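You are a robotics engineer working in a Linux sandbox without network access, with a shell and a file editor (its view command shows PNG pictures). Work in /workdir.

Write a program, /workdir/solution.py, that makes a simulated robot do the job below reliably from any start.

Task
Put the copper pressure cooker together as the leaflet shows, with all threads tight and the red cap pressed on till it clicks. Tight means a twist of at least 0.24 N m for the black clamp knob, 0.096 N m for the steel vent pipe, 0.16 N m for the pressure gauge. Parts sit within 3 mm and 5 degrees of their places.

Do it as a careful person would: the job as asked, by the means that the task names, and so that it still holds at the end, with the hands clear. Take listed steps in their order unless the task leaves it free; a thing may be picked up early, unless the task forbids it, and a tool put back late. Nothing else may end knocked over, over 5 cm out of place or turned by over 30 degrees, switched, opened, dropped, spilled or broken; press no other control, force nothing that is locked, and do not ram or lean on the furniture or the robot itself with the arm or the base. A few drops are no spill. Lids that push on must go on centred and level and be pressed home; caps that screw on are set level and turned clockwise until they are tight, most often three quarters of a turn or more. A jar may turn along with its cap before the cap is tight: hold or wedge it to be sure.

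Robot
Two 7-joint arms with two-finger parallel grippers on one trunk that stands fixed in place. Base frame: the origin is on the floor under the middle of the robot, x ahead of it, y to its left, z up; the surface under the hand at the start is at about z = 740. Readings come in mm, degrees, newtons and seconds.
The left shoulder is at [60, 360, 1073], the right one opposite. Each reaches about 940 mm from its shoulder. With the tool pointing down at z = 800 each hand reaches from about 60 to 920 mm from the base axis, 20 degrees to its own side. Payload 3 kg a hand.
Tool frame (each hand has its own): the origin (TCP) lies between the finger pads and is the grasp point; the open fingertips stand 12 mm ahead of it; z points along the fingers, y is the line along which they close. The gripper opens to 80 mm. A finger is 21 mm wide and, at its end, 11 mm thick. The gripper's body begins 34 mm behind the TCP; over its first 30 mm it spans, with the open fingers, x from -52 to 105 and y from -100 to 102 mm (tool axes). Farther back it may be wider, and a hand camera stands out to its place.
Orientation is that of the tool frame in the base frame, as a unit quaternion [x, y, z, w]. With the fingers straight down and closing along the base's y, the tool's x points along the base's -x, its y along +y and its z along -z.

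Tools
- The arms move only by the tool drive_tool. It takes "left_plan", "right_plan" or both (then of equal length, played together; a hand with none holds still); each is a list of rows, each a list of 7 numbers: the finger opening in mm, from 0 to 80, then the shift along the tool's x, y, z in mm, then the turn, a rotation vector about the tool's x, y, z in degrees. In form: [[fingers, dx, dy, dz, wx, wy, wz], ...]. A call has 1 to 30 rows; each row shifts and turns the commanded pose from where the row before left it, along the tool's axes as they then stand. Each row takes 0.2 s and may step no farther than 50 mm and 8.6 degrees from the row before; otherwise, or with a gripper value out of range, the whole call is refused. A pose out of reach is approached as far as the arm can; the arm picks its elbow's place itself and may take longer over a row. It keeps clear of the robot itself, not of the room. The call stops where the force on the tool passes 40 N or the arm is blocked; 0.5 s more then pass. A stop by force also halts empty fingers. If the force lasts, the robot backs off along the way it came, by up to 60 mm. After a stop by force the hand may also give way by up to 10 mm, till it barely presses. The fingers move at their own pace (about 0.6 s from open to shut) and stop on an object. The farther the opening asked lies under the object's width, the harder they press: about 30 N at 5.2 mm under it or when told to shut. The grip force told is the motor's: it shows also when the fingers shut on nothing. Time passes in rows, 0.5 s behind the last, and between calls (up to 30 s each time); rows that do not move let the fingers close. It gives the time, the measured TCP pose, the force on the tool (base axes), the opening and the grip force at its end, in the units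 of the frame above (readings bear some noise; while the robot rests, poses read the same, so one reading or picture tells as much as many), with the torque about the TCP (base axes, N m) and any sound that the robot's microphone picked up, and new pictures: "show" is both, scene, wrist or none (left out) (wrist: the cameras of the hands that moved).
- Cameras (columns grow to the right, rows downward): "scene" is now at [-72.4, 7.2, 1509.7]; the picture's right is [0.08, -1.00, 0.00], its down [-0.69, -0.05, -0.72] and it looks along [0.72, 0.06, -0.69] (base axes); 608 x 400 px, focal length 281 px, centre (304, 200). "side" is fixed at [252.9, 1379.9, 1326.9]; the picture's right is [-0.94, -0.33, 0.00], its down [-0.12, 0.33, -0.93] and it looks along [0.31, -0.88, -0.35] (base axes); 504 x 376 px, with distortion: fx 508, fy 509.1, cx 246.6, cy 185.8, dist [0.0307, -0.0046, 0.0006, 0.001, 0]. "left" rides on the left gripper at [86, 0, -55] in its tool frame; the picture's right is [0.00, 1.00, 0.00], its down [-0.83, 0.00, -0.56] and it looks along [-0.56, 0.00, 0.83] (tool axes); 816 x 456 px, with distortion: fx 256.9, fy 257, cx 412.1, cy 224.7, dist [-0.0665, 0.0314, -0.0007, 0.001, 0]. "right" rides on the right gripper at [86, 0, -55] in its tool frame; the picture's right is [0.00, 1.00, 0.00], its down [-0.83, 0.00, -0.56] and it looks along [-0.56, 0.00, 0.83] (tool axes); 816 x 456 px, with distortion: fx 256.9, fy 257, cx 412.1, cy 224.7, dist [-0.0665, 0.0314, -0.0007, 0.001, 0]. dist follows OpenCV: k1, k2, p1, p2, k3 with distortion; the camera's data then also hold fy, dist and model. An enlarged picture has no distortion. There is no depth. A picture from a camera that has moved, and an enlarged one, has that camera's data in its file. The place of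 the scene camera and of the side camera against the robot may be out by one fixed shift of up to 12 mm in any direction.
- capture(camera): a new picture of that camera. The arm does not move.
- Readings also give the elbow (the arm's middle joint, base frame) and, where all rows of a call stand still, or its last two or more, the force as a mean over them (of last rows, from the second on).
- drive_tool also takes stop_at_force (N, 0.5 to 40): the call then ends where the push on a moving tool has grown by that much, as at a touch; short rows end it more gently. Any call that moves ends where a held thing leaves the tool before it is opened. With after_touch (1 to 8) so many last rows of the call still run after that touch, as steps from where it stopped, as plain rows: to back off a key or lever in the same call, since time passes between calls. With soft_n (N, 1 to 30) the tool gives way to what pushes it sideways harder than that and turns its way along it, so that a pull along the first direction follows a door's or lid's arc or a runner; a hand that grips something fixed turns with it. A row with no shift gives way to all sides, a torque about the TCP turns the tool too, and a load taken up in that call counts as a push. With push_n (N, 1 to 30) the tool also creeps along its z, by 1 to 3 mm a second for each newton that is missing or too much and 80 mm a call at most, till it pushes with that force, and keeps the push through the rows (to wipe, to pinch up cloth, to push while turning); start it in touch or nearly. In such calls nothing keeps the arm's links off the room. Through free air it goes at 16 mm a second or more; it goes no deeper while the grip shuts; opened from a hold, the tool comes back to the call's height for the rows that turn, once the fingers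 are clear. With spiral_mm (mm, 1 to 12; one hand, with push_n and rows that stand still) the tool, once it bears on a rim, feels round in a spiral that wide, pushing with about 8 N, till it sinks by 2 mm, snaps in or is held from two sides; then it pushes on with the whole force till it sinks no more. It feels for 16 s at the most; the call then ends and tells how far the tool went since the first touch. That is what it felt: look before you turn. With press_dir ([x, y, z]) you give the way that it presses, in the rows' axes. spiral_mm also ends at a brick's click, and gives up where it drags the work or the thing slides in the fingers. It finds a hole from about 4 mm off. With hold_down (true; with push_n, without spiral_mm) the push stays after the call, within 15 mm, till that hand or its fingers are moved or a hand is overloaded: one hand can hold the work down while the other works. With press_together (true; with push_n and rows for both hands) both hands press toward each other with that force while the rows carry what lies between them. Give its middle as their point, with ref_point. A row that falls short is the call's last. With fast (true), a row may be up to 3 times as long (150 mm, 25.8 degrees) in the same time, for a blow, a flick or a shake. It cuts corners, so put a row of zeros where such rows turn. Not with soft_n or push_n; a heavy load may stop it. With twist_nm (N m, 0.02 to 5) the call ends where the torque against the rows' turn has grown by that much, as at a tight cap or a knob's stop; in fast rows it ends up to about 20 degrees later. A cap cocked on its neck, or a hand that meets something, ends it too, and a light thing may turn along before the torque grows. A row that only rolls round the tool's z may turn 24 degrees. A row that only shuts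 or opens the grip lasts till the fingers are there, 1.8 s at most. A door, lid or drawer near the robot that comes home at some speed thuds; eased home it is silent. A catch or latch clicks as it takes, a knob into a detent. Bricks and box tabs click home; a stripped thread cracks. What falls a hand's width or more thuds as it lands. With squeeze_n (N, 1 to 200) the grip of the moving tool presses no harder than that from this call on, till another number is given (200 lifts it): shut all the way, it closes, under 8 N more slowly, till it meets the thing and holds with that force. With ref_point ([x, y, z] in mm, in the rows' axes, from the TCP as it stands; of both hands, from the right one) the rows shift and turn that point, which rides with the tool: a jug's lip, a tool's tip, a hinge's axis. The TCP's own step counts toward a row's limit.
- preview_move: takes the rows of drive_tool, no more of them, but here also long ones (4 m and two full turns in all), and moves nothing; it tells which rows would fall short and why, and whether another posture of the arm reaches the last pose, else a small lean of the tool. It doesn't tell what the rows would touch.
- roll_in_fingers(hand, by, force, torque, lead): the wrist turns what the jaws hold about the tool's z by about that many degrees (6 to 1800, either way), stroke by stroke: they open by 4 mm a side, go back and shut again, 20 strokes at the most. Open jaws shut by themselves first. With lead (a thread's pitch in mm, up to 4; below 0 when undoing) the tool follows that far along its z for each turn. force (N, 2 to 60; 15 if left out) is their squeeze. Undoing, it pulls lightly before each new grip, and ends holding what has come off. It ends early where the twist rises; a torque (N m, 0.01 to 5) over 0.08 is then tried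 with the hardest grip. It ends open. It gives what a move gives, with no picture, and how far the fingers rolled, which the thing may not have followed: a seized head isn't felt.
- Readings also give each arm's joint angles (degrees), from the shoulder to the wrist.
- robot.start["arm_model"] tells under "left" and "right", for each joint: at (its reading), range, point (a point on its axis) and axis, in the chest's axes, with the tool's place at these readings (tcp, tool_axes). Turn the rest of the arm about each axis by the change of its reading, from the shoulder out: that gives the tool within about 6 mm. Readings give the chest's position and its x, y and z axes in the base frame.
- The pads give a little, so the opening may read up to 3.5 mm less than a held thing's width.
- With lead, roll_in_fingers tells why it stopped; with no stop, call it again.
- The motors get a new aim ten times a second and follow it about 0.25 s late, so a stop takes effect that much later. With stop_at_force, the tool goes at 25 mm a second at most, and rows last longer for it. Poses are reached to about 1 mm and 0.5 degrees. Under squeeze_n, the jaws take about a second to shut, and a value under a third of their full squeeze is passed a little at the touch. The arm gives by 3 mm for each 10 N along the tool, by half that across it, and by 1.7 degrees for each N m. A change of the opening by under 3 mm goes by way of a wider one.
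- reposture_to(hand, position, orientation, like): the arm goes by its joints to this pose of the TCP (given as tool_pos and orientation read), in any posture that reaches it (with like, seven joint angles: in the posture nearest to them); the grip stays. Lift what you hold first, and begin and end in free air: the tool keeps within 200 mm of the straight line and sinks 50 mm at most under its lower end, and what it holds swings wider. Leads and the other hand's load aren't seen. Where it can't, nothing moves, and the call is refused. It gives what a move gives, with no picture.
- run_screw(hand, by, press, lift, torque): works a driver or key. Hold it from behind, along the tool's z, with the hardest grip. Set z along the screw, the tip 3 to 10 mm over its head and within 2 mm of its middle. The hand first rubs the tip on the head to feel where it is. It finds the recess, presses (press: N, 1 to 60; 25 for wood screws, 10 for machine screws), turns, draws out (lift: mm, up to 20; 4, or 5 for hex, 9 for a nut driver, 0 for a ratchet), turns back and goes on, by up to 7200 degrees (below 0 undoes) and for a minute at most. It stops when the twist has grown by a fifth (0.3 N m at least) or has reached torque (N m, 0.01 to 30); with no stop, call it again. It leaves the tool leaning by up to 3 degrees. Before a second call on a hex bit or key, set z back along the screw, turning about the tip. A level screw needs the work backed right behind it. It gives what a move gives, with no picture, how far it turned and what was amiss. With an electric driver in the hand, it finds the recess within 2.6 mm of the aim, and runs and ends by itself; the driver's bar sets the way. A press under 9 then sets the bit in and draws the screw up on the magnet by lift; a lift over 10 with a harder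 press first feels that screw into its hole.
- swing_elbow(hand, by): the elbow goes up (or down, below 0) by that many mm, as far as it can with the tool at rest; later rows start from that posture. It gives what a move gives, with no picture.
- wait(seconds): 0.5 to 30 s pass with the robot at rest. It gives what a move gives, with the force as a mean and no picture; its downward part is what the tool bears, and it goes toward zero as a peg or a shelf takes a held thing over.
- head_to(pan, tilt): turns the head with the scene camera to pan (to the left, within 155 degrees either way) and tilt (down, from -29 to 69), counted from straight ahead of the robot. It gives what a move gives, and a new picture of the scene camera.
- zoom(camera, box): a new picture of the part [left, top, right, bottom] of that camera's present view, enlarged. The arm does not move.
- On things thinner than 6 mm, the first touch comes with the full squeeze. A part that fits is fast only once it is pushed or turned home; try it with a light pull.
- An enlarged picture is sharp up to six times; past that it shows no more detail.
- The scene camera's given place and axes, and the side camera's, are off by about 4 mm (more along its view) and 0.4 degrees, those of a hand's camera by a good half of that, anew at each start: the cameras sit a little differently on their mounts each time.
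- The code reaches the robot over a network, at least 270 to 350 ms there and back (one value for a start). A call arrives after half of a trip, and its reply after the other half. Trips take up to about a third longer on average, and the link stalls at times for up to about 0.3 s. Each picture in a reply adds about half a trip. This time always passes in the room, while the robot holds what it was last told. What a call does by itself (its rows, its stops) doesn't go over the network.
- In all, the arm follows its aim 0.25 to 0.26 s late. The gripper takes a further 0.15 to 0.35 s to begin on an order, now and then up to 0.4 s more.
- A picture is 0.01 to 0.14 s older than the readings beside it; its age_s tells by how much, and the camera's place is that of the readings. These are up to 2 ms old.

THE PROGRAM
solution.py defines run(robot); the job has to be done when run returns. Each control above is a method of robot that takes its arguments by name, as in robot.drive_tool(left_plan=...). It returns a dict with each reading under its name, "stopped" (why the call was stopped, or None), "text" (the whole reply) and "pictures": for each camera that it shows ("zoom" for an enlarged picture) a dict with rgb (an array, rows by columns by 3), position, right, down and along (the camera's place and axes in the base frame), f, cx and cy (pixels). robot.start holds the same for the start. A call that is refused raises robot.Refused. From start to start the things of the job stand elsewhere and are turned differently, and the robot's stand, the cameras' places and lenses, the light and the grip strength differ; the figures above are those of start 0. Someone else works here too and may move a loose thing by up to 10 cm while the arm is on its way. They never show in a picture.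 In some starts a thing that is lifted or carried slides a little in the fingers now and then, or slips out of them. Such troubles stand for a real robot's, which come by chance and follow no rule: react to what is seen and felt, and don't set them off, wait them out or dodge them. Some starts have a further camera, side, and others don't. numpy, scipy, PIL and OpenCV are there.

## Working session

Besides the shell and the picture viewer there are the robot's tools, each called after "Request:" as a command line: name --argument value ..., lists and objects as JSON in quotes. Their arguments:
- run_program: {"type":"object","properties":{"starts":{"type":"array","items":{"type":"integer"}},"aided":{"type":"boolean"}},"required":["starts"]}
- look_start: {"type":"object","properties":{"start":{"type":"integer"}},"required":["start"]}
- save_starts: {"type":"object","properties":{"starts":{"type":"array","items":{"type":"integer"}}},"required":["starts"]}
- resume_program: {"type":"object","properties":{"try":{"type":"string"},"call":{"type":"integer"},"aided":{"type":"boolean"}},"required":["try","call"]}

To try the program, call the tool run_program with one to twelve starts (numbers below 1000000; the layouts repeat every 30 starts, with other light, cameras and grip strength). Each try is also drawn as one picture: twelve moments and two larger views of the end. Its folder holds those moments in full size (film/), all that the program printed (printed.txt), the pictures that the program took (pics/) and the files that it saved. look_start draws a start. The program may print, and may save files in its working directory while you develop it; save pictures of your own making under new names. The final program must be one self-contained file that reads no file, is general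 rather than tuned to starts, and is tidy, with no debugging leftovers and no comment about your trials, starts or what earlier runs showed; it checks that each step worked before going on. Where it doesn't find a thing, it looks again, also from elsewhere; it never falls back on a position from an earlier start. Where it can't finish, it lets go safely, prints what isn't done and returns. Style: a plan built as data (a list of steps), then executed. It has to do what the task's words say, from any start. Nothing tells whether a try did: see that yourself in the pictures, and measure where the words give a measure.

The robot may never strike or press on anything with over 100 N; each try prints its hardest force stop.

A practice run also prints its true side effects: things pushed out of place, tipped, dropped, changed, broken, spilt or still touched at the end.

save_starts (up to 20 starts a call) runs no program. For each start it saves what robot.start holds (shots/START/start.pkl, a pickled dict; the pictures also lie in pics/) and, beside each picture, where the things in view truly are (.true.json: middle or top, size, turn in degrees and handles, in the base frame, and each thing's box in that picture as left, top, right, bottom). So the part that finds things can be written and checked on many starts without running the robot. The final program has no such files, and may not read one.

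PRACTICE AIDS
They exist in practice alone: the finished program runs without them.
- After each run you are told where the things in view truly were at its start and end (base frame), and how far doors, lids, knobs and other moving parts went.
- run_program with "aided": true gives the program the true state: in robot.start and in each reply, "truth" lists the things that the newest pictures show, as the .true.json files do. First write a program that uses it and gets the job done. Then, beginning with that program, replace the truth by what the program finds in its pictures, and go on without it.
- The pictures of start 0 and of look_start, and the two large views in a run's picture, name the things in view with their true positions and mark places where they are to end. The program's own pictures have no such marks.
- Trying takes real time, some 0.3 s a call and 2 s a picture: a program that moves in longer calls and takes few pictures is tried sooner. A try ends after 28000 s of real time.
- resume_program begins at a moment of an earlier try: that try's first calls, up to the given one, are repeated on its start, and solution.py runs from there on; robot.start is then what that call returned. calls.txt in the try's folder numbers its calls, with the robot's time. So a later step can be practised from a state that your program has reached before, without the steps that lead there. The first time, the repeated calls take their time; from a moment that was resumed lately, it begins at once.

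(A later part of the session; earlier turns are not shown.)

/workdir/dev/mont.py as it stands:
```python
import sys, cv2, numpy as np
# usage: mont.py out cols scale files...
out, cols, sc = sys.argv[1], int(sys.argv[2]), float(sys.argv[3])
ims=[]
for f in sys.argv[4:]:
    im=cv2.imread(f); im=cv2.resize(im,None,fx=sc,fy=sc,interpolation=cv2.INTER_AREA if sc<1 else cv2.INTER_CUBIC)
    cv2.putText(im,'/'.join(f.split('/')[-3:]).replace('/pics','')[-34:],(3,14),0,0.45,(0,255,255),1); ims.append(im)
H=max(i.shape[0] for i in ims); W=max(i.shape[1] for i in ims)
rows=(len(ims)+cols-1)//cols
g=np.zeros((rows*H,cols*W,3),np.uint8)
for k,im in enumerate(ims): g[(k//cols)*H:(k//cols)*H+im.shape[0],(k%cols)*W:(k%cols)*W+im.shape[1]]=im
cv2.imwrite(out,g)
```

```bash
cd /workdir; cat dev/x.py; cat dev/e7.py dev/e13.py dev/p1.py dev/data.py dev/util.py dev/build.sh dev/pr.sh
```

```text
# ---- experiment helpers
NAMES={'pot':'pot','trivet':'trivet','insert':'insert','ring':'ring','lid':'lid','weight':'weight','pipe':'vent pipe','cap':'cap','gauge':'gauge'}
def from_truth(cell,truth):
    kn=['left knob','right knob']
    for t in truth:
        k=t['name'].split()[-1]
        n=kn.pop(0) if k=='knob' else NAMES.get(k)
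        if n: cell.parts[n].pose=standing((*t['centre'][:2],t['foot_top_z'][0]),t['yaw'])
    cell.parts['board'].pose=shift(-147,0,0)@cell.parts['pot'].pose
NPIC=[0]
def show(views,things,tag):
    ims=[]
    for v in views:
        im=np.ascontiguousarray(v.rgb.copy())
        for sh,pose in things:
            for p in v.project(v.outline(sh,pose,[t for t in things if t[1] is not pose])[0]): cv2.circle(im,tuple(np.round(p*16).astype(int)),16,(0,255,0),-1,cv2.LINE_AA,4)
        ims.append(cv2.resize(im,(816,456)))
    NPIC[0]+=1; cv2.imwrite('d%03d_%s.jpg'%(NPIC[0],tag.replace(' ','_')),np.hstack(ims)[...,::-1])
def pp(P): return f"{place_of(P)} tilt {turn_of(swing(Z,axis_of(P)))[:2]} yaw {heading(P[:3,0]):.1f}"
def start(robot):
    cell=Cell(robot)
    for a in cell.arms:
        cell.park(a); cell.travel(a,hand_pose((600,a.side*400,1000))); cell.cameras[a].calibrate(); cell.park(a)
    return cell
def options(cell,part,goal,rise=0,arms=None):
    best=(np.inf,)
    for g in sorted(part.grips,key=lambda g:g.cost):
        if g.cost>=best[0]: break
        for a in arms or cell.arms:
            P=part.pose@part.turns@g.pose; c=cell.pose_costs(a,P,g.width+2*GRIP_GAP)
            if not np.isfinite(c.min()): continue
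            for r in np.arange(0,rise+.1,2)[::1] if rise<10 else np.arange(rise-16,rise,2):
                Q=raised(goal,r)@part.turns@g.pose; d=cell.pose_costs(a,Q,g.width+5,but=[part])
                if g.cost+c.min()+d.min()+r/4<best[0]: best=(g.cost+c.min()+d.min()+r/4,a,g,c.argmin(),d.argmin(),r)
    print(part.name,'option',best[0],best[1].name,pp(best[2].pose),best[3:]); return best[1:]
def look_fit(cell,a,part,lee,reach,views,tag,pts=None):
    views.append(cell.cameras[a].look(carry(part.pose,part.points) if pts is None else pts))
    part.pose,s=fit(part.shape,part.pose,views,lee,reach,cell.scenery([part])); print('  fit',part.name,tag,pp(part.pose),round(s,2)); return s
def held(cell,a,tag=''):
    part,hold=cell.loads[a]; v=cell.cameras[a].look(carry(a.pose@hold,part.points))
    P,s=fit(part.shape,v.tool@hold,[v],(1.5,1.5,1.5,3,3,3),2.5); h2=inverse(v.tool)@P
    print('  held',part.name,tag,'change',place_of(h2)-place_of(hold),turn_of(h2@inverse(hold)),round(s,2),'w',a.width); cell.loads[a]=(part,h2); show([v],[(part.shape,P)],'held'+tag); return h2
def pick(cell,a,part,g,i):
    cell.use(a); part.pose=part.pose@part.turns[i]; a.opening=OPEN; views=[]
    cell.travel(a,raised(part.pose@g.pose,110)); look_fit(cell,a,part,(3,3,.5,.5,.5,3),4,views,'high')
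    a.opening=g.width+2*GRIP_GAP
    a.move(raised(part.pose@g.pose,40)); look_fit(cell,a,part,(3,3,.5,.5,.5,3),2,views,'low'); show(views,[(part.shape,part.pose)],'pick')
    T=part.pose@g.pose; a.settle(raised(T,20),.6); r=a.move(raised(a.aim,-20),5,stop_at_force=8); a.settle(T); say(a,'down',r)
    r=a.set_fingers(SHUT); say(a,'shut',r)
    cell.loads[a]=(part,inverse(a.pose)@part.pose)
    r=a.move(raised(a.aim,30),8); a.hold_still(4); say(a,'lifted',r); held(cell,a)
def hover(cell,a,goal_fn,j,height,base,pts_fn):
    part,hold=cell.loads[a]; views=[]
    cell.travel(a,raised(goal_fn()@part.turns[j]@inverse(hold),height+50))
    sc=cell.scenery([base])
    for h in (height,None):
        v=cell.cameras[a].look(pts_fn()); v.blinds.append((part.shape,v.tool@hold)); views.append(v)
        if h is None: v=cell.cameras[a].look(); v.blinds.append((part.shape,v.tool@hold)); views.append(v)
        base.pose,s=fit(base.shape,base.pose,views,(2,2,.5,.3,.3,1.5),2.5,sc); print('  fit',base.name,pp(base.pose),round(s,2))
        if h is None: hold=held(cell,a,'hover')
        T=raised(goal_fn()@part.turns[j]@inverse(hold),height); a.move(T); a.settle(T)
    show(views,[(base.shape,base.pose),(part.shape,views[-1].tool@hold)],'hover'); say(a,'hover'); print('   part-goal',place_of(a.pose@hold)-place_of(goal_fn()))
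def release(cell,a,gap=5):
    part,hold=cell.loads.pop(a); part.pose=a.pose@hold
    r=a.set_fingers(a.width+gap); say(a,'open',r); r=a.move(raised(a.aim,60),10); say(a,'up',r); a.opening=OPEN
def inspect_(cell,a,part,goal,tag):
    views=[]; a,poses=cell.viewpoints(part,2,cell.arms); cell.use(a); a.opening=OPEN
    for T in poses: cell.travel(a,T); views.append(cell.cameras[a].look(carry(goal,part.points)))
    P,s=fit(part.shape,part.pose,views,(3,3,3,3,3,4),4,cell.scenery([part])); part.pose=P
    print('CHECK',part.name,tag,pp(P),'vs goal',place_of(P)-place_of(goal),round(s,2)); show(views,[(part.shape,P)]+cell.scenery([part])[:1],'check')
def resume(robot,start=0):
    s0=pickle.load(open(f'/workdir/shots/{start}/start.pkl','rb'))
    print('start keys',[k for k in robot.start if not k.startswith(('left_','right_'))])
    for k,v in s0.items():
        if k not in robot.start or (k=='pictures'): robot.start[k]=v
    cell=Cell(robot)
    for a in cell.arms:
        a.opening=OPEN; cell.cameras[a].calibrate(); print(a.name,'mount',place_of(cell.cameras[a].mount))
    return cell
def truth(cell,cam='scene',only=None):
    T=cell.link.call('capture',camera=cam)['truth']
    for t in T:
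        if only and any(o in t['name'] for o in only): print('   TRUTH',{k:v for k,v in t.items() if k not in ('box',)})
    return T
def quick(robot,start=0):
    s0=pickle.load(open(f'/workdir/shots/{start}/start.pkl','rb'))
    for k,v in s0.items():
        if k not in robot.start or (k=='pictures'): robot.start[k]=v
    return Cell(robot)
def tr(cell,*only):
    return ' | '.join(f"{t['name'].split()[-1]} {t['centre']} y{t['yaw']} t{t['tilt']} z{t['foot_top_z']}" for t in cell.link.readings['truth'] if any(o in t['name'] for o in only)).replace('.0','')
def extra(r): return [l for l in r['text'].splitlines() if not l.startswith(('left_','right_','time_s','chest','head','left joints allow','right joints allow'))]
def mean_torque(a,n=5):
    T=[]
    for _ in range(n): a.link.call('wait',seconds=.5); T.append(a.reading('wrist_torque'))
    return np.mean(T,0),np.std(T,0)
def mate(cell,a,base,top,yaw=0,lean=0,push=6,off=(0,0,0)):
    part,hold=cell.loads[a]
    at=lambda:carry(base.pose,top)
    def over(h):
        T=hand_pose((0,0,0),yaw,lean); T[:3,3]+=at()+Z*h-place_of(T@hold)+off; return T
    cell.travel(a,over(22)); a.hold_still(2)
    pts=at()+lattice((-25,25),(-25,25),(-18,3))
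    v=cell.cameras[a].look(pts); v2=cell.cameras[a].look()
    hold=held(cell,a,'over')
    for w in (v,v2): w.blinds.append((part.shape,w.tool@hold))
    base.pose,s=fit(base.shape,base.pose,[v,v2],(2,2,.5,.3,.3,1),2.5,cell.scenery([base])); print('  ',base.name,pp(base.pose),s)
    show([v,v2],[(base.shape,base.pose),(part.shape,v.tool@hold)],'mate')
    a.move(over(4),8); a.settle(over(4),.4); rel=lambda:place_of(a.pose@hold)-at(); print('  hover',rel())
    r=a.move(raised(a.aim,-30),1,stop_at_force=4); print('  touch',rel(),a.force,extra(r)[:1])
    if push:
        r=a.hold_still(4,push_n=push,spiral_mm=3,press_dir=list(-Z@a.aim[:3,:3])); print('  spiral',rel(),a.force,extra(r))
    return rel
def strokes(cell,a,centre,total,width,rel,lead,names,span=240,squeeze=10,twist=.1,step=24):
    done=0; yaw0=a.aim.copy()
    while done<total-1:
        ang=min(span,total-done); n=int(np.ceil(ang/step))
        start=a.aim; P=[start@turn(Z*ang*k/n) for k in range(1,n+1)]
        a.opening=SHUT; r=a.follow(P+[P[-1]],twist_nm=twist,squeeze_n=squeeze)
        got=wrap(heading(start[:3,0])-heading(a.pose[:3,0])-ang/2)+ang/2; done+=got
        print(f"  t={a.link.readings['time_s']} turned {got:.0f} tot {done:.0f} rel",rel(),'F',a.force,'T',a.reading('wrist_torque'),a.width,a.reading('grip_force'),tr(cell,*names),extra(r)[:1])
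        a.opening=width+8; 
        start=raised(start,-lead*got/360); n=int(np.ceil(got/step))
        a.follow([a.aim]*4+[a.aim@turn(-Z*got*k/n) for k in range(1,n+1)]+[start,start])
        a.set_fingers(SHUT,squeeze_n=squeeze); a.hold_still(3)
        if r['stopped']: return True
    return False
def tighten(cell,a,twist,names,rate=1.0,rows=28):
    a.opening=SHUT; a.hold_still(5,squeeze_n=200); start=a.pose; T0=mean_torque(a,3)[0]
    r=a.follow([a.aim@turn(Z*rate*k) for k in range(1,rows+1)],twist_nm=twist)
    print('  tighten',wrap(heading(start[:3,0])-heading(a.pose[:3,0])).round(1),'T0',T0,'T',a.reading('wrist_torque'),*mean_torque(a),a.width,a.reading('grip_force'),tr(cell,*names),extra(r))
    return r['stopped']
def restore(robot,potxy=(742,145),yaw=-89):
    cell=quick(robot); P=cell.parts
    from_truth(cell,__import__('json').load(open('/workdir/shots/0/pics/000_scene.true.json'))['things'])
    pot,lid=P['pot'],P['lid']; pot.pose=standing((*potxy,740),yaw)
    for n,z in (('trivet',4.7),('insert',21.3),('ring',89.8),('lid',94)): P[n].pose=raised(pot.pose,z)
    P['left knob'].pose=pot.pose@shift(-110,0,104.7); P['right knob'].pose=pot.pose@shift(110,0,104.7)
    return cell
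def regrip(cell,a,part,yaw,h=19.7):
    a.opening=OPEN; T=hand_pose(place_of(part.pose)+Z*h,yaw); views=[]
    cell.travel(a,raised(T,45)); look_fit(cell,a,part,(3,3,1,.5,.5,30),3,views,'regrip'); T=hand_pose(place_of(part.pose)+Z*h,yaw)
    a.opening=46; a.move(raised(T,15),10); a.settle(raised(T,15)); a.move(raised(a.aim,-15),3,stop_at_force=6); a.settle(T,.4); cell.link.call('capture',camera=a.name)
def ladder(cell,a,twists,names,rate=2,rows=20,w=46):
    for tw in twists:
        home=a.aim; a.opening=SHUT; a.hold_still(6,squeeze_n=200); start=a.pose; T0=a.reading('wrist_torque')[2]
        r=a.follow([a.aim@turn(Z*rate*k) for k in range(1,rows+1)],twist_nm=tw); T1=a.reading('wrist_torque')[2]
        got=wrap(heading(start[:3,0])-heading(a.pose[:3,0]))
        print(f"  tw {tw} turned {got:.1f} stop {bool(r['stopped'])} T0 {T0} T1 {T1} later {mean_torque(a,3)[0][2]:.2f} F {a.force} w {a.width} gf {a.reading('grip_force')}",tr(cell,*names),[e for e in extra(r) if 'torque grew' not in e])
        a.set_fingers(w); a.move(home)
def mate2(cell,a,base,top,yaw=0,lean=0,off=(0,0,0),depth=30):
    rel=mate(cell,a,base,top,yaw,lean,0,off); return rel
def run_down(cell,a,total,width,rel,lead,names,span=216,squeeze=8,twist=.06,step=24):
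    done=0; home=a.aim.copy()
    while done<total-1:
        ang=min(span,total-done); n=int(np.ceil(ang/step))
        P=[raised(home,-lead*ang*k/n/360*0)@turn(Z*ang*k/n) for k in range(1,n+1)]
        a.opening=SHUT; r=a.follow([home]+P+[P[-1]],twist_nm=twist,squeeze_n=squeeze)
        got=wrap(heading(home[:3,0])-heading(a.pose[:3,0])-ang/2)+ang/2; done+=got
        print(f"  t={a.link.readings['time_s']} turned {got:.0f} tot {done:.0f} rel",rel(),'F',a.force,'T',a.reading('wrist_torque')[2],a.width,a.reading('grip_force'),tr(cell,*names),[e[:50] for e in extra(r)])
        a.opening=width+7; home=raised(home,-lead*got/360); n=int(np.ceil(got/step))
        a.follow([a.aim]*4+[a.aim@turn(-Z*got*k/n) for k in range(1,n+1)]+[home,home])
        if r['stopped']: return True
        a.opening=SHUT; a.hold_still(7,squeeze_n=squeeze)
    return False
def slips(cell,a,squeezes,names,w,angle=12):
    for sq in squeezes:
        home=a.aim; a.opening=SHUT; a.hold_still(8,squeeze_n=sq); Ts=[]
        for k in range(3):
            r=a.follow([a.aim@turn(Z*angle/3*k/4) for k in range(1,5)]); Ts.append(float(a.reading('wrist_torque')[2]))
        print(f"  squeeze {sq} T {Ts} later {mean_torque(a,3)[0][2]:.2f} F {a.force} w {a.width} gf {a.reading('grip_force')}",tr(cell,*names),extra(r))
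        a.set_fingers(w); a.move(home)
def run(robot):
    cell=start(robot); from_truth(cell,robot.start['truth']); P=cell.parts; pot=P['pot']
    for name,z,rise,height in (('trivet',4.7,44,100),('insert',21,0,85),('ring',89.7,4,15),('lid',93.5,0,22)):
        part=P[name]; goal=lambda:pot.pose@shift(0,0,z)
        if name=='ring':
            a=cell.arms[0]; cell.use(a); cell.travel(a,hand_pose((720,500,1000))); from_truth2=[t for t in cell.link.call('capture',camera='left')['truth'] if 'ring' in t['name']][0]; part.pose=standing((*from_truth2['centre'][:2],740))
        a,g,i,j,r=options(cell,part,goal(),rise)
        pick(cell,a,part,g,i); hover(cell,a,goal,j,height,pot,lambda:carry(pot.pose,pot.points))
        hold=cell.loads[a][1]; left=(a.pose@hold)[2,3]-goal()[2,3]
        if left-r>12: rr=a.move(raised(a.aim,-(left-r-8)),4,stop_at_force=5); say(a,'down',rr); a.settle(raised(goal()@part.turns[j]@inverse(hold),r+8)); left=r+8
        rr=a.move(raised(a.aim,-(left-r+(0 if name=='trivet' else 3))),1,stop_at_force=4); say(a,'touch',rr); print('   part-goal',place_of(a.pose@hold)-place_of(goal()))
        release(cell,a,8 if name=='trivet' else 5)
        if name=='trivet': part.pose=goal()
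        inspect_(cell,a,part,goal(),'')
    for a in cell.arms: cell.park(a)
def run(robot):
    cell=restore(robot,(744,144),-88.5); P=cell.parts; a=cell.arms[0]; a.opening=OPEN; a.move(raised(a.aim,60)); cell.cameras[a].calibrate(); lid=P['lid']
    for name,post,top,z,w,lead,tws,sqs in (('vent pipe',PIPE_POST,27.9,19.4,20,.8,(.06,.1,.13,.16),(10,20,200)),('cap',CAP_POST,27.3,19.5,21,0,0,0),('gauge',GAUGE_POST,28.7,19.45,38,1,(.1,.16,.2,.25),(8,15))):
        part=P[name]; goal=lid.pose@shift(*post,z+8); N=[name,'pot']
        a,g,i,j,r=options(cell,part,goal,0,[a]); a.hold_still(1,squeeze_n=200); pick(cell,a,part,g,i)
        rel=mate2(cell,a,lid,(*post,top),yaw=50); print(tr(cell,*N))
        r=a.hold_still(5,push_n=5); print('  push5',rel(),a.force,extra(r),tr(cell,*N))
        if name=='cap':
            for f in (10,15,20,25,30):
                r=a.hold_still(8,push_n=f); print('  push',f,rel(),a.force,extra(r),tr(cell,*N))
                if 'click' in r['text']: break
            r=a.move(raised(a.aim,4),1,stop_at_force=4); print('  pull',rel(),a.force,extra(r),tr(cell,*N))
            a.set_fingers(w+7)
        else:
            run_down(cell,a,3600,w,rel,lead,N)
            ladder(cell,a,tws,N,rate=.3,rows=30,w=w+7); slips(cell,a,sqs,N,w+7)
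        cell.loads.clear(); part.pose=lid.pose@shift(*post,z); a.move(raised(a.aim,50),10); a.opening=OPEN
    part=P['weight']; N=['weight','pipe']; pipe=P['vent pipe']
    a,g,i,j,r=options(cell,part,raised(pipe.pose,16),0,[a]); a.hold_still(1,squeeze_n=200); pick(cell,a,part,g,i)
    rel=mate2(cell,a,lid,(*PIPE_POST,19.4+31.85),yaw=50); print(tr(cell,*N))
    r=a.hold_still(5,push_n=5); print('  push5',rel(),a.force,extra(r),tr(cell,*N))
    a.set_fingers(34); a.move(raised(a.aim,50),10); print(tr(cell,*N))
import sys,time; sys.path.insert(0,'/workdir/dev')
from data import *
def views6(s):
    D=load6(s); V=[]
    for e in D['log']:
        if e['tag']=='survey':
            m=MOUNTS[(s,e['hand'])]
            if np.shape(m)!=(4,4): m=NOM@frame(Rotation.from_rotvec(m[3:],degrees=True).as_matrix(),m[:3])
            V.append(View(e['pic'],e['tool']@m,e['tool'],[(Shape(*finger_blocks(80),PALM),e['tool'])]))
    return V,D['start']['truth']
if __name__=='__main__':
    print(MOUNTS[(0,'left')])
    V,T=views6(4); print(T)
    CELL=2.5; xs=np.arange(380,1020,CELL); ys=np.arange(-760,800,CELL)
    ims=[]
    for z in (748,):
        P=lattice(xs,ys,[z]).reshape(len(xs),len(ys),3)
        acc=0;W=0
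        for v in V:
            t=time.time()
            w=v.sees(P[2::4,2::4].reshape(-1,3)).reshape(P[2::4,2::4].shape[:2]); w=cv2.resize(cv2.erode(w.astype(np.uint8),np.ones((3,3))),P.shape[1::-1],interpolation=cv2.INTER_NEAREST)/(np.linalg.norm(P-v.eye,axis=-1)/300)**4
            acc=acc+v.sample(v.rgb,P)*w[...,None]; W=W+w
            print(time.time()-t)
        ims.append((acc/(W[...,None]+1e-6)).astype(np.uint8)[::-1,::-1])
    grid(ims,1,'/workdir/v/m.png',2)
import sys,pickle; sys.path.insert(0,'/workdir/dev')
from sol import *
np.set_printoptions(precision=2, suppress=True, linewidth=200)
NOM=frame(Rotation.from_euler('xyz',[-34.2,0,90],degrees=True).as_matrix(),[85.6,0,-54.4])
MOUNTS=pickle.load(open('/workdir/dev/mounts.pkl','rb'))
def told(pic):
    return frame(Rotation.from_matrix(np.array([pic['right'],pic['down'],pic['along']]).T).as_matrix(),pic['position'])@inverse(NOM)
def tools(E):
    d=np.median([np.r_[turn_of(e['pose']@inverse(told(e['pic']))),place_of(e['pose'])-place_of(told(e['pic']))] for e in E],0)
    for e in E:
        t=told(e['pic']); e['tool']=shift(d[3:])@turn(d[:3],place_of(t))@t
    return d
def load6(s):
    D=pickle.load(open(f'/workdir/runs/006_start{s}/log.pkl','rb'))
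    for h in ('left','right'): tools([e for e in D['log'] if e['hand']==h])
    return D
def grid(ims,cols,out,sc=1):
    ims=[cv2.resize(i,None,fx=sc,fy=sc,interpolation=cv2.INTER_AREA if sc<1 else cv2.INTER_CUBIC) if sc!=1 else i for i in ims]
    H=max(i.shape[0] for i in ims); W=max(i.shape[1] for i in ims); rows=-(-len(ims)//cols)
    g=np.zeros((rows*H,cols*W,3),np.uint8)
    for k,im in enumerate(ims): g[(k//cols)*H:(k//cols)*H+im.shape[0],(k%cols)*W:(k%cols)*W+im.shape[1]]=im
    cv2.imwrite(out,g[...,::-1])
def dots(im,px,col=(0,255,0),r=1):
    for p in px:
        if np.abs(p).max()<5000: cv2.circle(im,tuple(np.round(p*16).astype(int)),int(r*16),col,-1,cv2.LINE_AA,4)
    return im
def load7(path='/workdir/runs/007_start0/log.pkl'):
    D=pickle.load(open(path,'rb')); out=[]
    for e in D['log']:
        v=View(dict(rgb=e['rgb'],f=e['focal'][0],fy=e['focal'][1],cx=e['c'][0]+.5,cy=e['c'][1]+.5),e['camera'],e['tool'],[(Shape(*finger_blocks(e['width']),block((-35,35),(-102,102),(-100,-34))),e['tool'])])
        v.tag=e['tag']; v.at=np.array(e['centre'],float); out.append(v)
    return out
def label(im,t):
    im=im.copy(); cv2.putText(im,str(t),(4,22),0,0.8,(255,255,0),2); return im

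# ---- dev helpers
import pickle, time, sys
np.set_printoptions(precision=2, suppress=True, linewidth=220)
LOG=[]
def say(arm,tag,r=None):
    e=inverse(arm.aim)@arm.pose
    print(f"t={arm.link.readings['time_s']} {tag}: {arm.name} p={place_of(arm.pose)} lag={place_of(arm.pose)-place_of(arm.aim)} F={arm.force} T={arm.reading('wrist_torque')} w={arm.width} gf={arm.reading('grip_force')} q={arm.reading('joint angles').round()}"+(f" extra={[l for l in r['text'].splitlines() if not l.startswith(('left_','right_','time_s','chest','head','left joints allow','right joints allow'))]}" if r else ''))
#!/bin/bash
# build.sh [experiment.py]: solution.py from src, with an experiment appended if given
cd /workdir; cat src/*.py > dev/sol.py; cat src/*.py "$@" > solution.py; python3 -m py_compile solution.py
#!/bin/bash
sed 's/ t0 / /g; s/stopped in row/SIR/; s/the commanded pose.*//; s/ z\[740, 860\]//; s/ q=.*//; s/\.  */ /g; s/the force on the tool changed by as much as was asked/touch/; s/, 800\]/]/' /workdir/runs/$1*/printed.txt | grep -v 'shut:\|down:\|fit .* high\|lifted:' | cut -c1-${2:-220}
```

```bash
cd /workdir; ls; ls shots/0 shots/0/pics runs; cat shots/4/pics/000_scene.true.json | head -c 3000; ls runs/006*
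```

```text
__pycache__
dev
pics
runs
shots
solution.py
src
start0
v
runs:
002_start0
003_start0
004_start0
005_start0
006_start0
006_start1
006_start17
006_start2
006_start3
006_start4
007_start0
008_start0
009_start0
010_start0
011_start0
012_start0
013_start0
014_start0
015_start0
016_start0
017_start0
018_start0
019_start0
020_start0
021_start0
022_start0

shots/0:
pics
start.pkl

shots/0/pics:
000_left.json
000_left.png
000_left.true.json
000_right.json
000_right.png
000_right.true.json
000_scene.json
000_scene.png
000_scene.true.json
000_side.json
000_side.png
000_side.true.json
{"time_s": 0.0, "things": [{"name": "copper cooker pot", "centre": [776.0, 40.0, 800.0], "size": [252.0, 181.0, 120.0], "yaw": -90.0, "tilt": 0, "foot_top_z": [740.0, 860.0], "box": [299, 153, 356, 191]}, {"name": "cross trivet", "centre": [871.0, 245.0, 748.0], "size": [134.0, 134.0, 16.0], "yaw": -45.0, "tilt": 0, "foot_top_z": [740.0, 756.0], "box": [276, 155, 298, 171]}, {"name": "steel steamer insert", "centre": [921.0, -130.0, 771.0], "size": [144.0, 144.0, 62.0], "yaw": -90.0, "tilt": 0, "foot_top_z": [740.0, 802.0], "box": [348, 151, 378, 174]}, {"name": "blue sealing ring", "centre": [698.0, 344.0, 745.0], "size": [171.0, 171.0, 11.0], "yaw": -73.0, "tilt": 0, "foot_top_z": [740.0, 751.0], "box": [240, 171, 278, 198]}, {"name": "steel cooker lid", "centre": [726.0, -270.0, 764.0], "size": [250.0, 180.0, 49.0], "yaw": -17.0, "tilt": 0, "foot_top_z": [740.0, 789.0], "handles": [[726.0, -270.0, 781.0]], "box": [374, 177, 416, 214]}, {"name": "brass valve weight", "centre": [583.0, 199.0, 753.0], "size": [27.0, 27.0, 26.0], "yaw": -143.0, "tilt": 90, "foot_top_z": [735.0, 771.0], "box": [281, 201, 288, 208]}, {"name": "black clamp knob", "centre": [678.0, 302.0, 749.0], "size": [36.0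, 36.0, 19.0], "yaw": -6.0, "tilt": 0, "foot_top_z": [740.0, 759.0], "box": [263, 184, 270, 190]}, {"name": "black clamp knob", "centre": [818.0, 362.0, 749.0], "size": [36.0, 36.0, 19.0], "yaw": 80.0, "tilt": 0, "foot_top_z": [740.0, 759.0], "box": [258, 163, 266, 169]}, {"name": "steel vent pipe", "centre": [692.0, 369.0, 756.0], "size": [20.0, 20.0, 32.0], "yaw": -18.0, "tilt": 0, "foot_top_z": [740.0, 772.0]}, {"name": "red safety cap", "centre": [593.0, 130.0, 752.0], "size": [21.0, 21.0, 16.0], "yaw": -32.0, "tilt": 28, "foot_top_z": [738.0, 765.0]}, {"name": "pressure gauge", "centre": [629.0, -85.0, 771.0], "size": [38.0, 38.0, 46.0], "yaw": -90.0, "tilt": 0, "foot_top_z": [748.0, 794.0], "box": [349, 195, 359, 207]}]}runs/006_start0:
calls.txt
film
film.png
log.pkl
pics
printed.txt
solution.py

runs/006_start1:
calls.txt
film
film.png
log.pkl
pics
printed.txt
solution.py

runs/006_start17:
calls.txt
film
film.png
log.pkl
pics
printed.txt
solution.py

runs/006_start2:
calls.txt
film
film.png
log.pkl
pics
printed.txt
solution.py

runs/006_start3:
calls.txt
film
film.png
log.pkl
pics
printed.txt
solution.py

runs/006_start4:
calls.txt
film
film.png
log.pkl
pics
printed.txt
solution.py
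```

View /workdir/v/m.png

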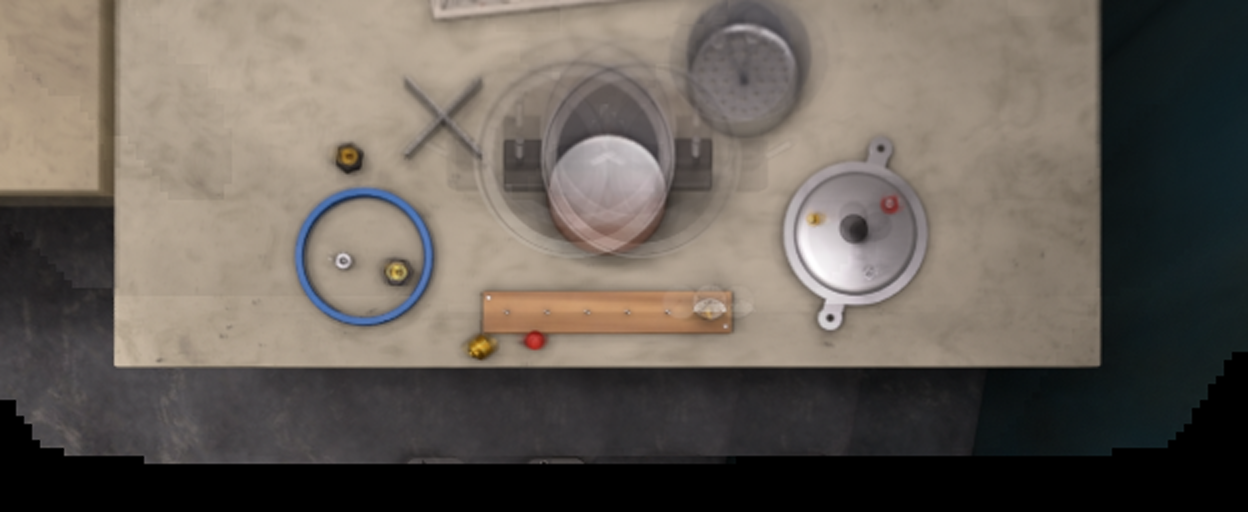

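```bash
cd /workdir; cat > /tmp/a.py <<'E'
import json
for s in range(20):
    d={}
    for c in ('scene','left','right','side'):
        try: T=json.load(open(f'shots/{s}/pics/000_{c}.true.json'))['things']
        except: continue
        for t in T: d[(t['name'],tuple(t['centre']))]=t
    print(s,' '.join(f"{t['name'].split()[-1][:4]}({t['centre'][0]:.0f},{t['centre'][1]:.0f}{',z%d'%t['foot_top_z'][0] if t['foot_top_z'][0]!=740 else ''}{',T%d'%t['tilt'] if t['tilt'] else ''})" for t in d.values()))
E
python3 /tmp/a.py; python3 dev/mont.py v/m2.png 4 0.6 shots/{0,1,2,3,5,6,7,8}/pics/000_scene.png
```

```text
0 pot(740,146) triv(851,349) inse(883,-63) ring(752,483) lid(701,-266) weig(594,119,z748) knob(584,366) knob(732,499) pipe(597,198,z748) cap(576,255,z748) gaug(593,21,z748)
1 pot(740,4) triv(855,217) inse(890,-174) ring(690,284) lid(710,-353) weig(593,-21,z748) knob(647,198,z738,T8) knob(700,274) pipe(580,-215) cap(543,73) gaug(543,-168)
2 pot(776,-31) triv(895,178) inse(921,-201) ring(741,298) lid(728,-317) weig(649,134,z739,T26) knob(650,245) knob(735,320) pipe(683,164) cap(626,-104,z748) gaug(629,-156,z748)
3 pot(740,4) triv(861,225) inse(885,-166) ring(652,312) lid(703,-303) weig(647,317) knob(583,117,z748) knob(556,205) pipe(801,315) cap(593,-71,z748) gaug(593,-121,z748)
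4 pot(776,40) triv(871,245) inse(921,-130) ring(698,344) lid(726,-270) weig(583,199,z735,T90) knob(678,302) knob(818,362) pipe(692,369) cap(593,130,z738,T28) gaug(629,-85,z748)
5 pot(740,-66) triv(881,154) inse(885,-237) ring(683,262) lid(695,-354) weig(595,-73,z748) knob(656,122) knob(703,237) pipe(573,131) cap(545,-131) gaug(593,-191,z748)
6 pot(776,110) triv(894,319) inse(887,-109) ring(738,435) lid(715,-281) weig(629,85,z748) knob(597,330) knob(642,430,z738,T8) pipe(585,199) cap(577,49) gaug(629,-15,z748)
7 pot(776,-31) triv(912,189) inse(920,-229) ring(725,262) lid(734,-355) weig(681,244) knob(629,94,z748) knob(744,274) pipe(584,150) cap(629,-106,z748) gaug(607,-159,z748)
8 pot(740,146) triv(876,359) inse(885,-24) ring(657,463) lid(701,-175) weig(641,302) knob(700,377,z738,T9) knob(557,342) pipe(666,488) cap(593,71,z748) gaug(593,21,z748)
9 pot(740,146) triv(896,372) inse(880,-84) ring(689,441) lid(663,-231) weig(593,121,z748) knob(707,439) knob(830,457) pipe(594,295,z748) cap(581,252,z748) gaug(593,21,z748)
10 pot(740,146) triv(848,341) inse(885,-32) ring(723,457) lid(717,-168) weig(670,440) knob(630,369) knob(558,334) pipe(657,317) cap(593,71,z748) gaug(593,21,z748)
11 pot(740,75) triv(880,302) inse(871,-112) ring(703,347) lid(667,-288) weig(575,268) knob(718,358) knob(598,375) pipe(695,304) cap(566,-149) gaug(541,-12)
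12 pot(740,146) triv(837,393) inse(885,-24) ring(696,421) lid(706,-168) weig(593,121,z748) knob(592,478) knob(575,389) pipe(673,403) cap(545,67) gaug(593,21,z748)
13 pot(740,4) triv(852,244) inse(885,-166) ring(679,287) lid(698,-294) weig(690,239) knob(614,292,z738,T9) knob(678,268) pipe(569,208) cap(555,-72) gaug(593,-121,z748)
14 pot(776,40) triv(871,245) inse(940,-166) ring(718,354) lid(726,-330) weig(629,15,z748) knob(733,355) knob(614,206) pipe(572,115) cap(629,-35,z748) gaug(629,-85,z748)
15 pot(740,146) triv(835,351) inse(869,-39) ring(714,473) lid(681,-239) weig(593,172,z748) knob(560,411) knob(545,255) pipe(619,338) cap(536,86) gaug(543,-21)
16 pot(776,-31) triv(888,183) inse(921,-201) ring(720,280) lid(725,-310) weig(702,223) knob(648,135) knob(623,240) pipe(749,283) cap(629,-106,z748) gaug(629,-156,z748)
17 pot(740,146) triv(891,372) inse(895,-63) ring(681,415) lid(702,-243) weig(680,407) knob(607,313) knob(562,380) pipe(572,497) cap(593,71,z748) gaug(600,-91,T180)
18 pot(740,146) triv(835,351) inse(885,-45) ring(687,470) lid(646,-233) weig(555,270,z739,T22) knob(701,466) knob(613,298,z748) pipe(589,200,z748) cap(551,80) gaug(593,21,z748)
19 pot(740,4) triv(851,239) inse(885,-166) ring(695,279) lid(714,-305) weig(546,136) knob(705,264) knob(571,209) pipe(651,299) cap(593,-71,z748) gaug(593,-121,z748)
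```

```bash
cd /workdir; cat > /tmp/a.py <<'E'
import cv2,numpy as np
ims=[cv2.imread(f'shots/{s}/pics/000_scene.png')[120:250,170:470] for s in range(20)]
g=np.vstack([np.hstack(ims[i*5:i*5+5]) for i in range(4)]); cv2.imwrite('v/m2.png',g)
E
python3 /tmp/a.py; grep -h "squeeze\|tw 0" runs/021*/printed.txt runs/022*/printed.txt | cut -c1-120 | head -30
```

```text
    a.opening=SHUT; r=a.follow(P+[P[-1]],twist_nm=twist,squeeze_n=squeeze)
  tw 0.06 turned 0.3 stop True T0 0.03 T1 -0.02 later -0.01 F [ 0.1 -0.1 -0.3] w 19.1 gf 30.1 pot [744, 143, 800] y-87 t
  tw 0.1 turned 0.5 stop True T0 0.0 T1 -0.02 later -0.03 F [ 0.6  0.4 -0.3] w 18.8 gf 30.1 pot [744, 143, 800] y-87 t0 
  tw 0.13 turned 2.4 stop True T0 -0.01 T1 0.02 later 0.03 F [ 1.3 -0.3 -0.8] w 18.5 gf 30.6 pot [744, 143, 800] y-87 t0
  tw 0.16 turned 4.7 stop True T0 -0.02 T1 -0.12 later -0.05 F [-0.6  0.6 -0.1] w 18.5 gf 30.1 pot [744, 143, 800] y-87 
  squeeze 10 T [0.05, 0.07, 0.04] later 0.06 F [-2.  -1.1  0.2] w 19.5 gf 9.6 pot [744, 143, 800] y-87 t0 z[740, 860] | 
  squeeze 20 T [0.15, 0.14, 0.09] later 0.06 F [ 3.5  1.2 -0.8] w 18.8 gf 19.5 pot [744, 143, 800] y-87 t0 z[740, 860] |
  squeeze 200 T [0.14, 0.29, 0.27] later 0.20 F [ 0.7 -0.6  0.4] w 18.6 gf 29.9 pot [744, 143, 800] y-87 t0 z[740, 860] 
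  tw 0.1 turned -0.2 stop True T0 0.01 T1 0.07 later 0.07 F [-0.4 -0.2 -0.3] w 36.3 gf 29.7 pot [745, 142, 800] y-88 t0 
  tw 0.16 turned 0.0 stop True T0 0.0 T1 0.02 later 0.02 F [ 0.3 -1.2  1.2] w 36.4 gf 30.2 pot [745, 142, 800] y-88 t0 z
  tw 0.2 turned 0.0 stop True T0 0.01 T1 0.0 later 0.01 F [ 0.4 -0.4  1.1] w 36.6 gf 30.2 pot [745, 142, 800] y-88 t0 z[
  tw 0.25 turned 0.2 stop True T0 0.0 T1 0.08 later 0.05 F [ 0.2 -0.5  0.8] w 36.4 gf 29.7 pot [744, 142, 800] y-88 t0 z
  squeeze 8 T [0.14, 0.13, 0.07] later 0.06 F [-2.1 -0.6  0.3] w 36.7 gf 8.8 pot [744, 142, 800] y-88 t0 z[740, 860] | g
  squeeze 15 T [0.27, 0.25, 0.15] later 0.14 F [ 0.9 -1.8 -0.1] w 36.7 gf 13.7 pot [744, 142, 800] y-88 t0 z[740, 860] |
```

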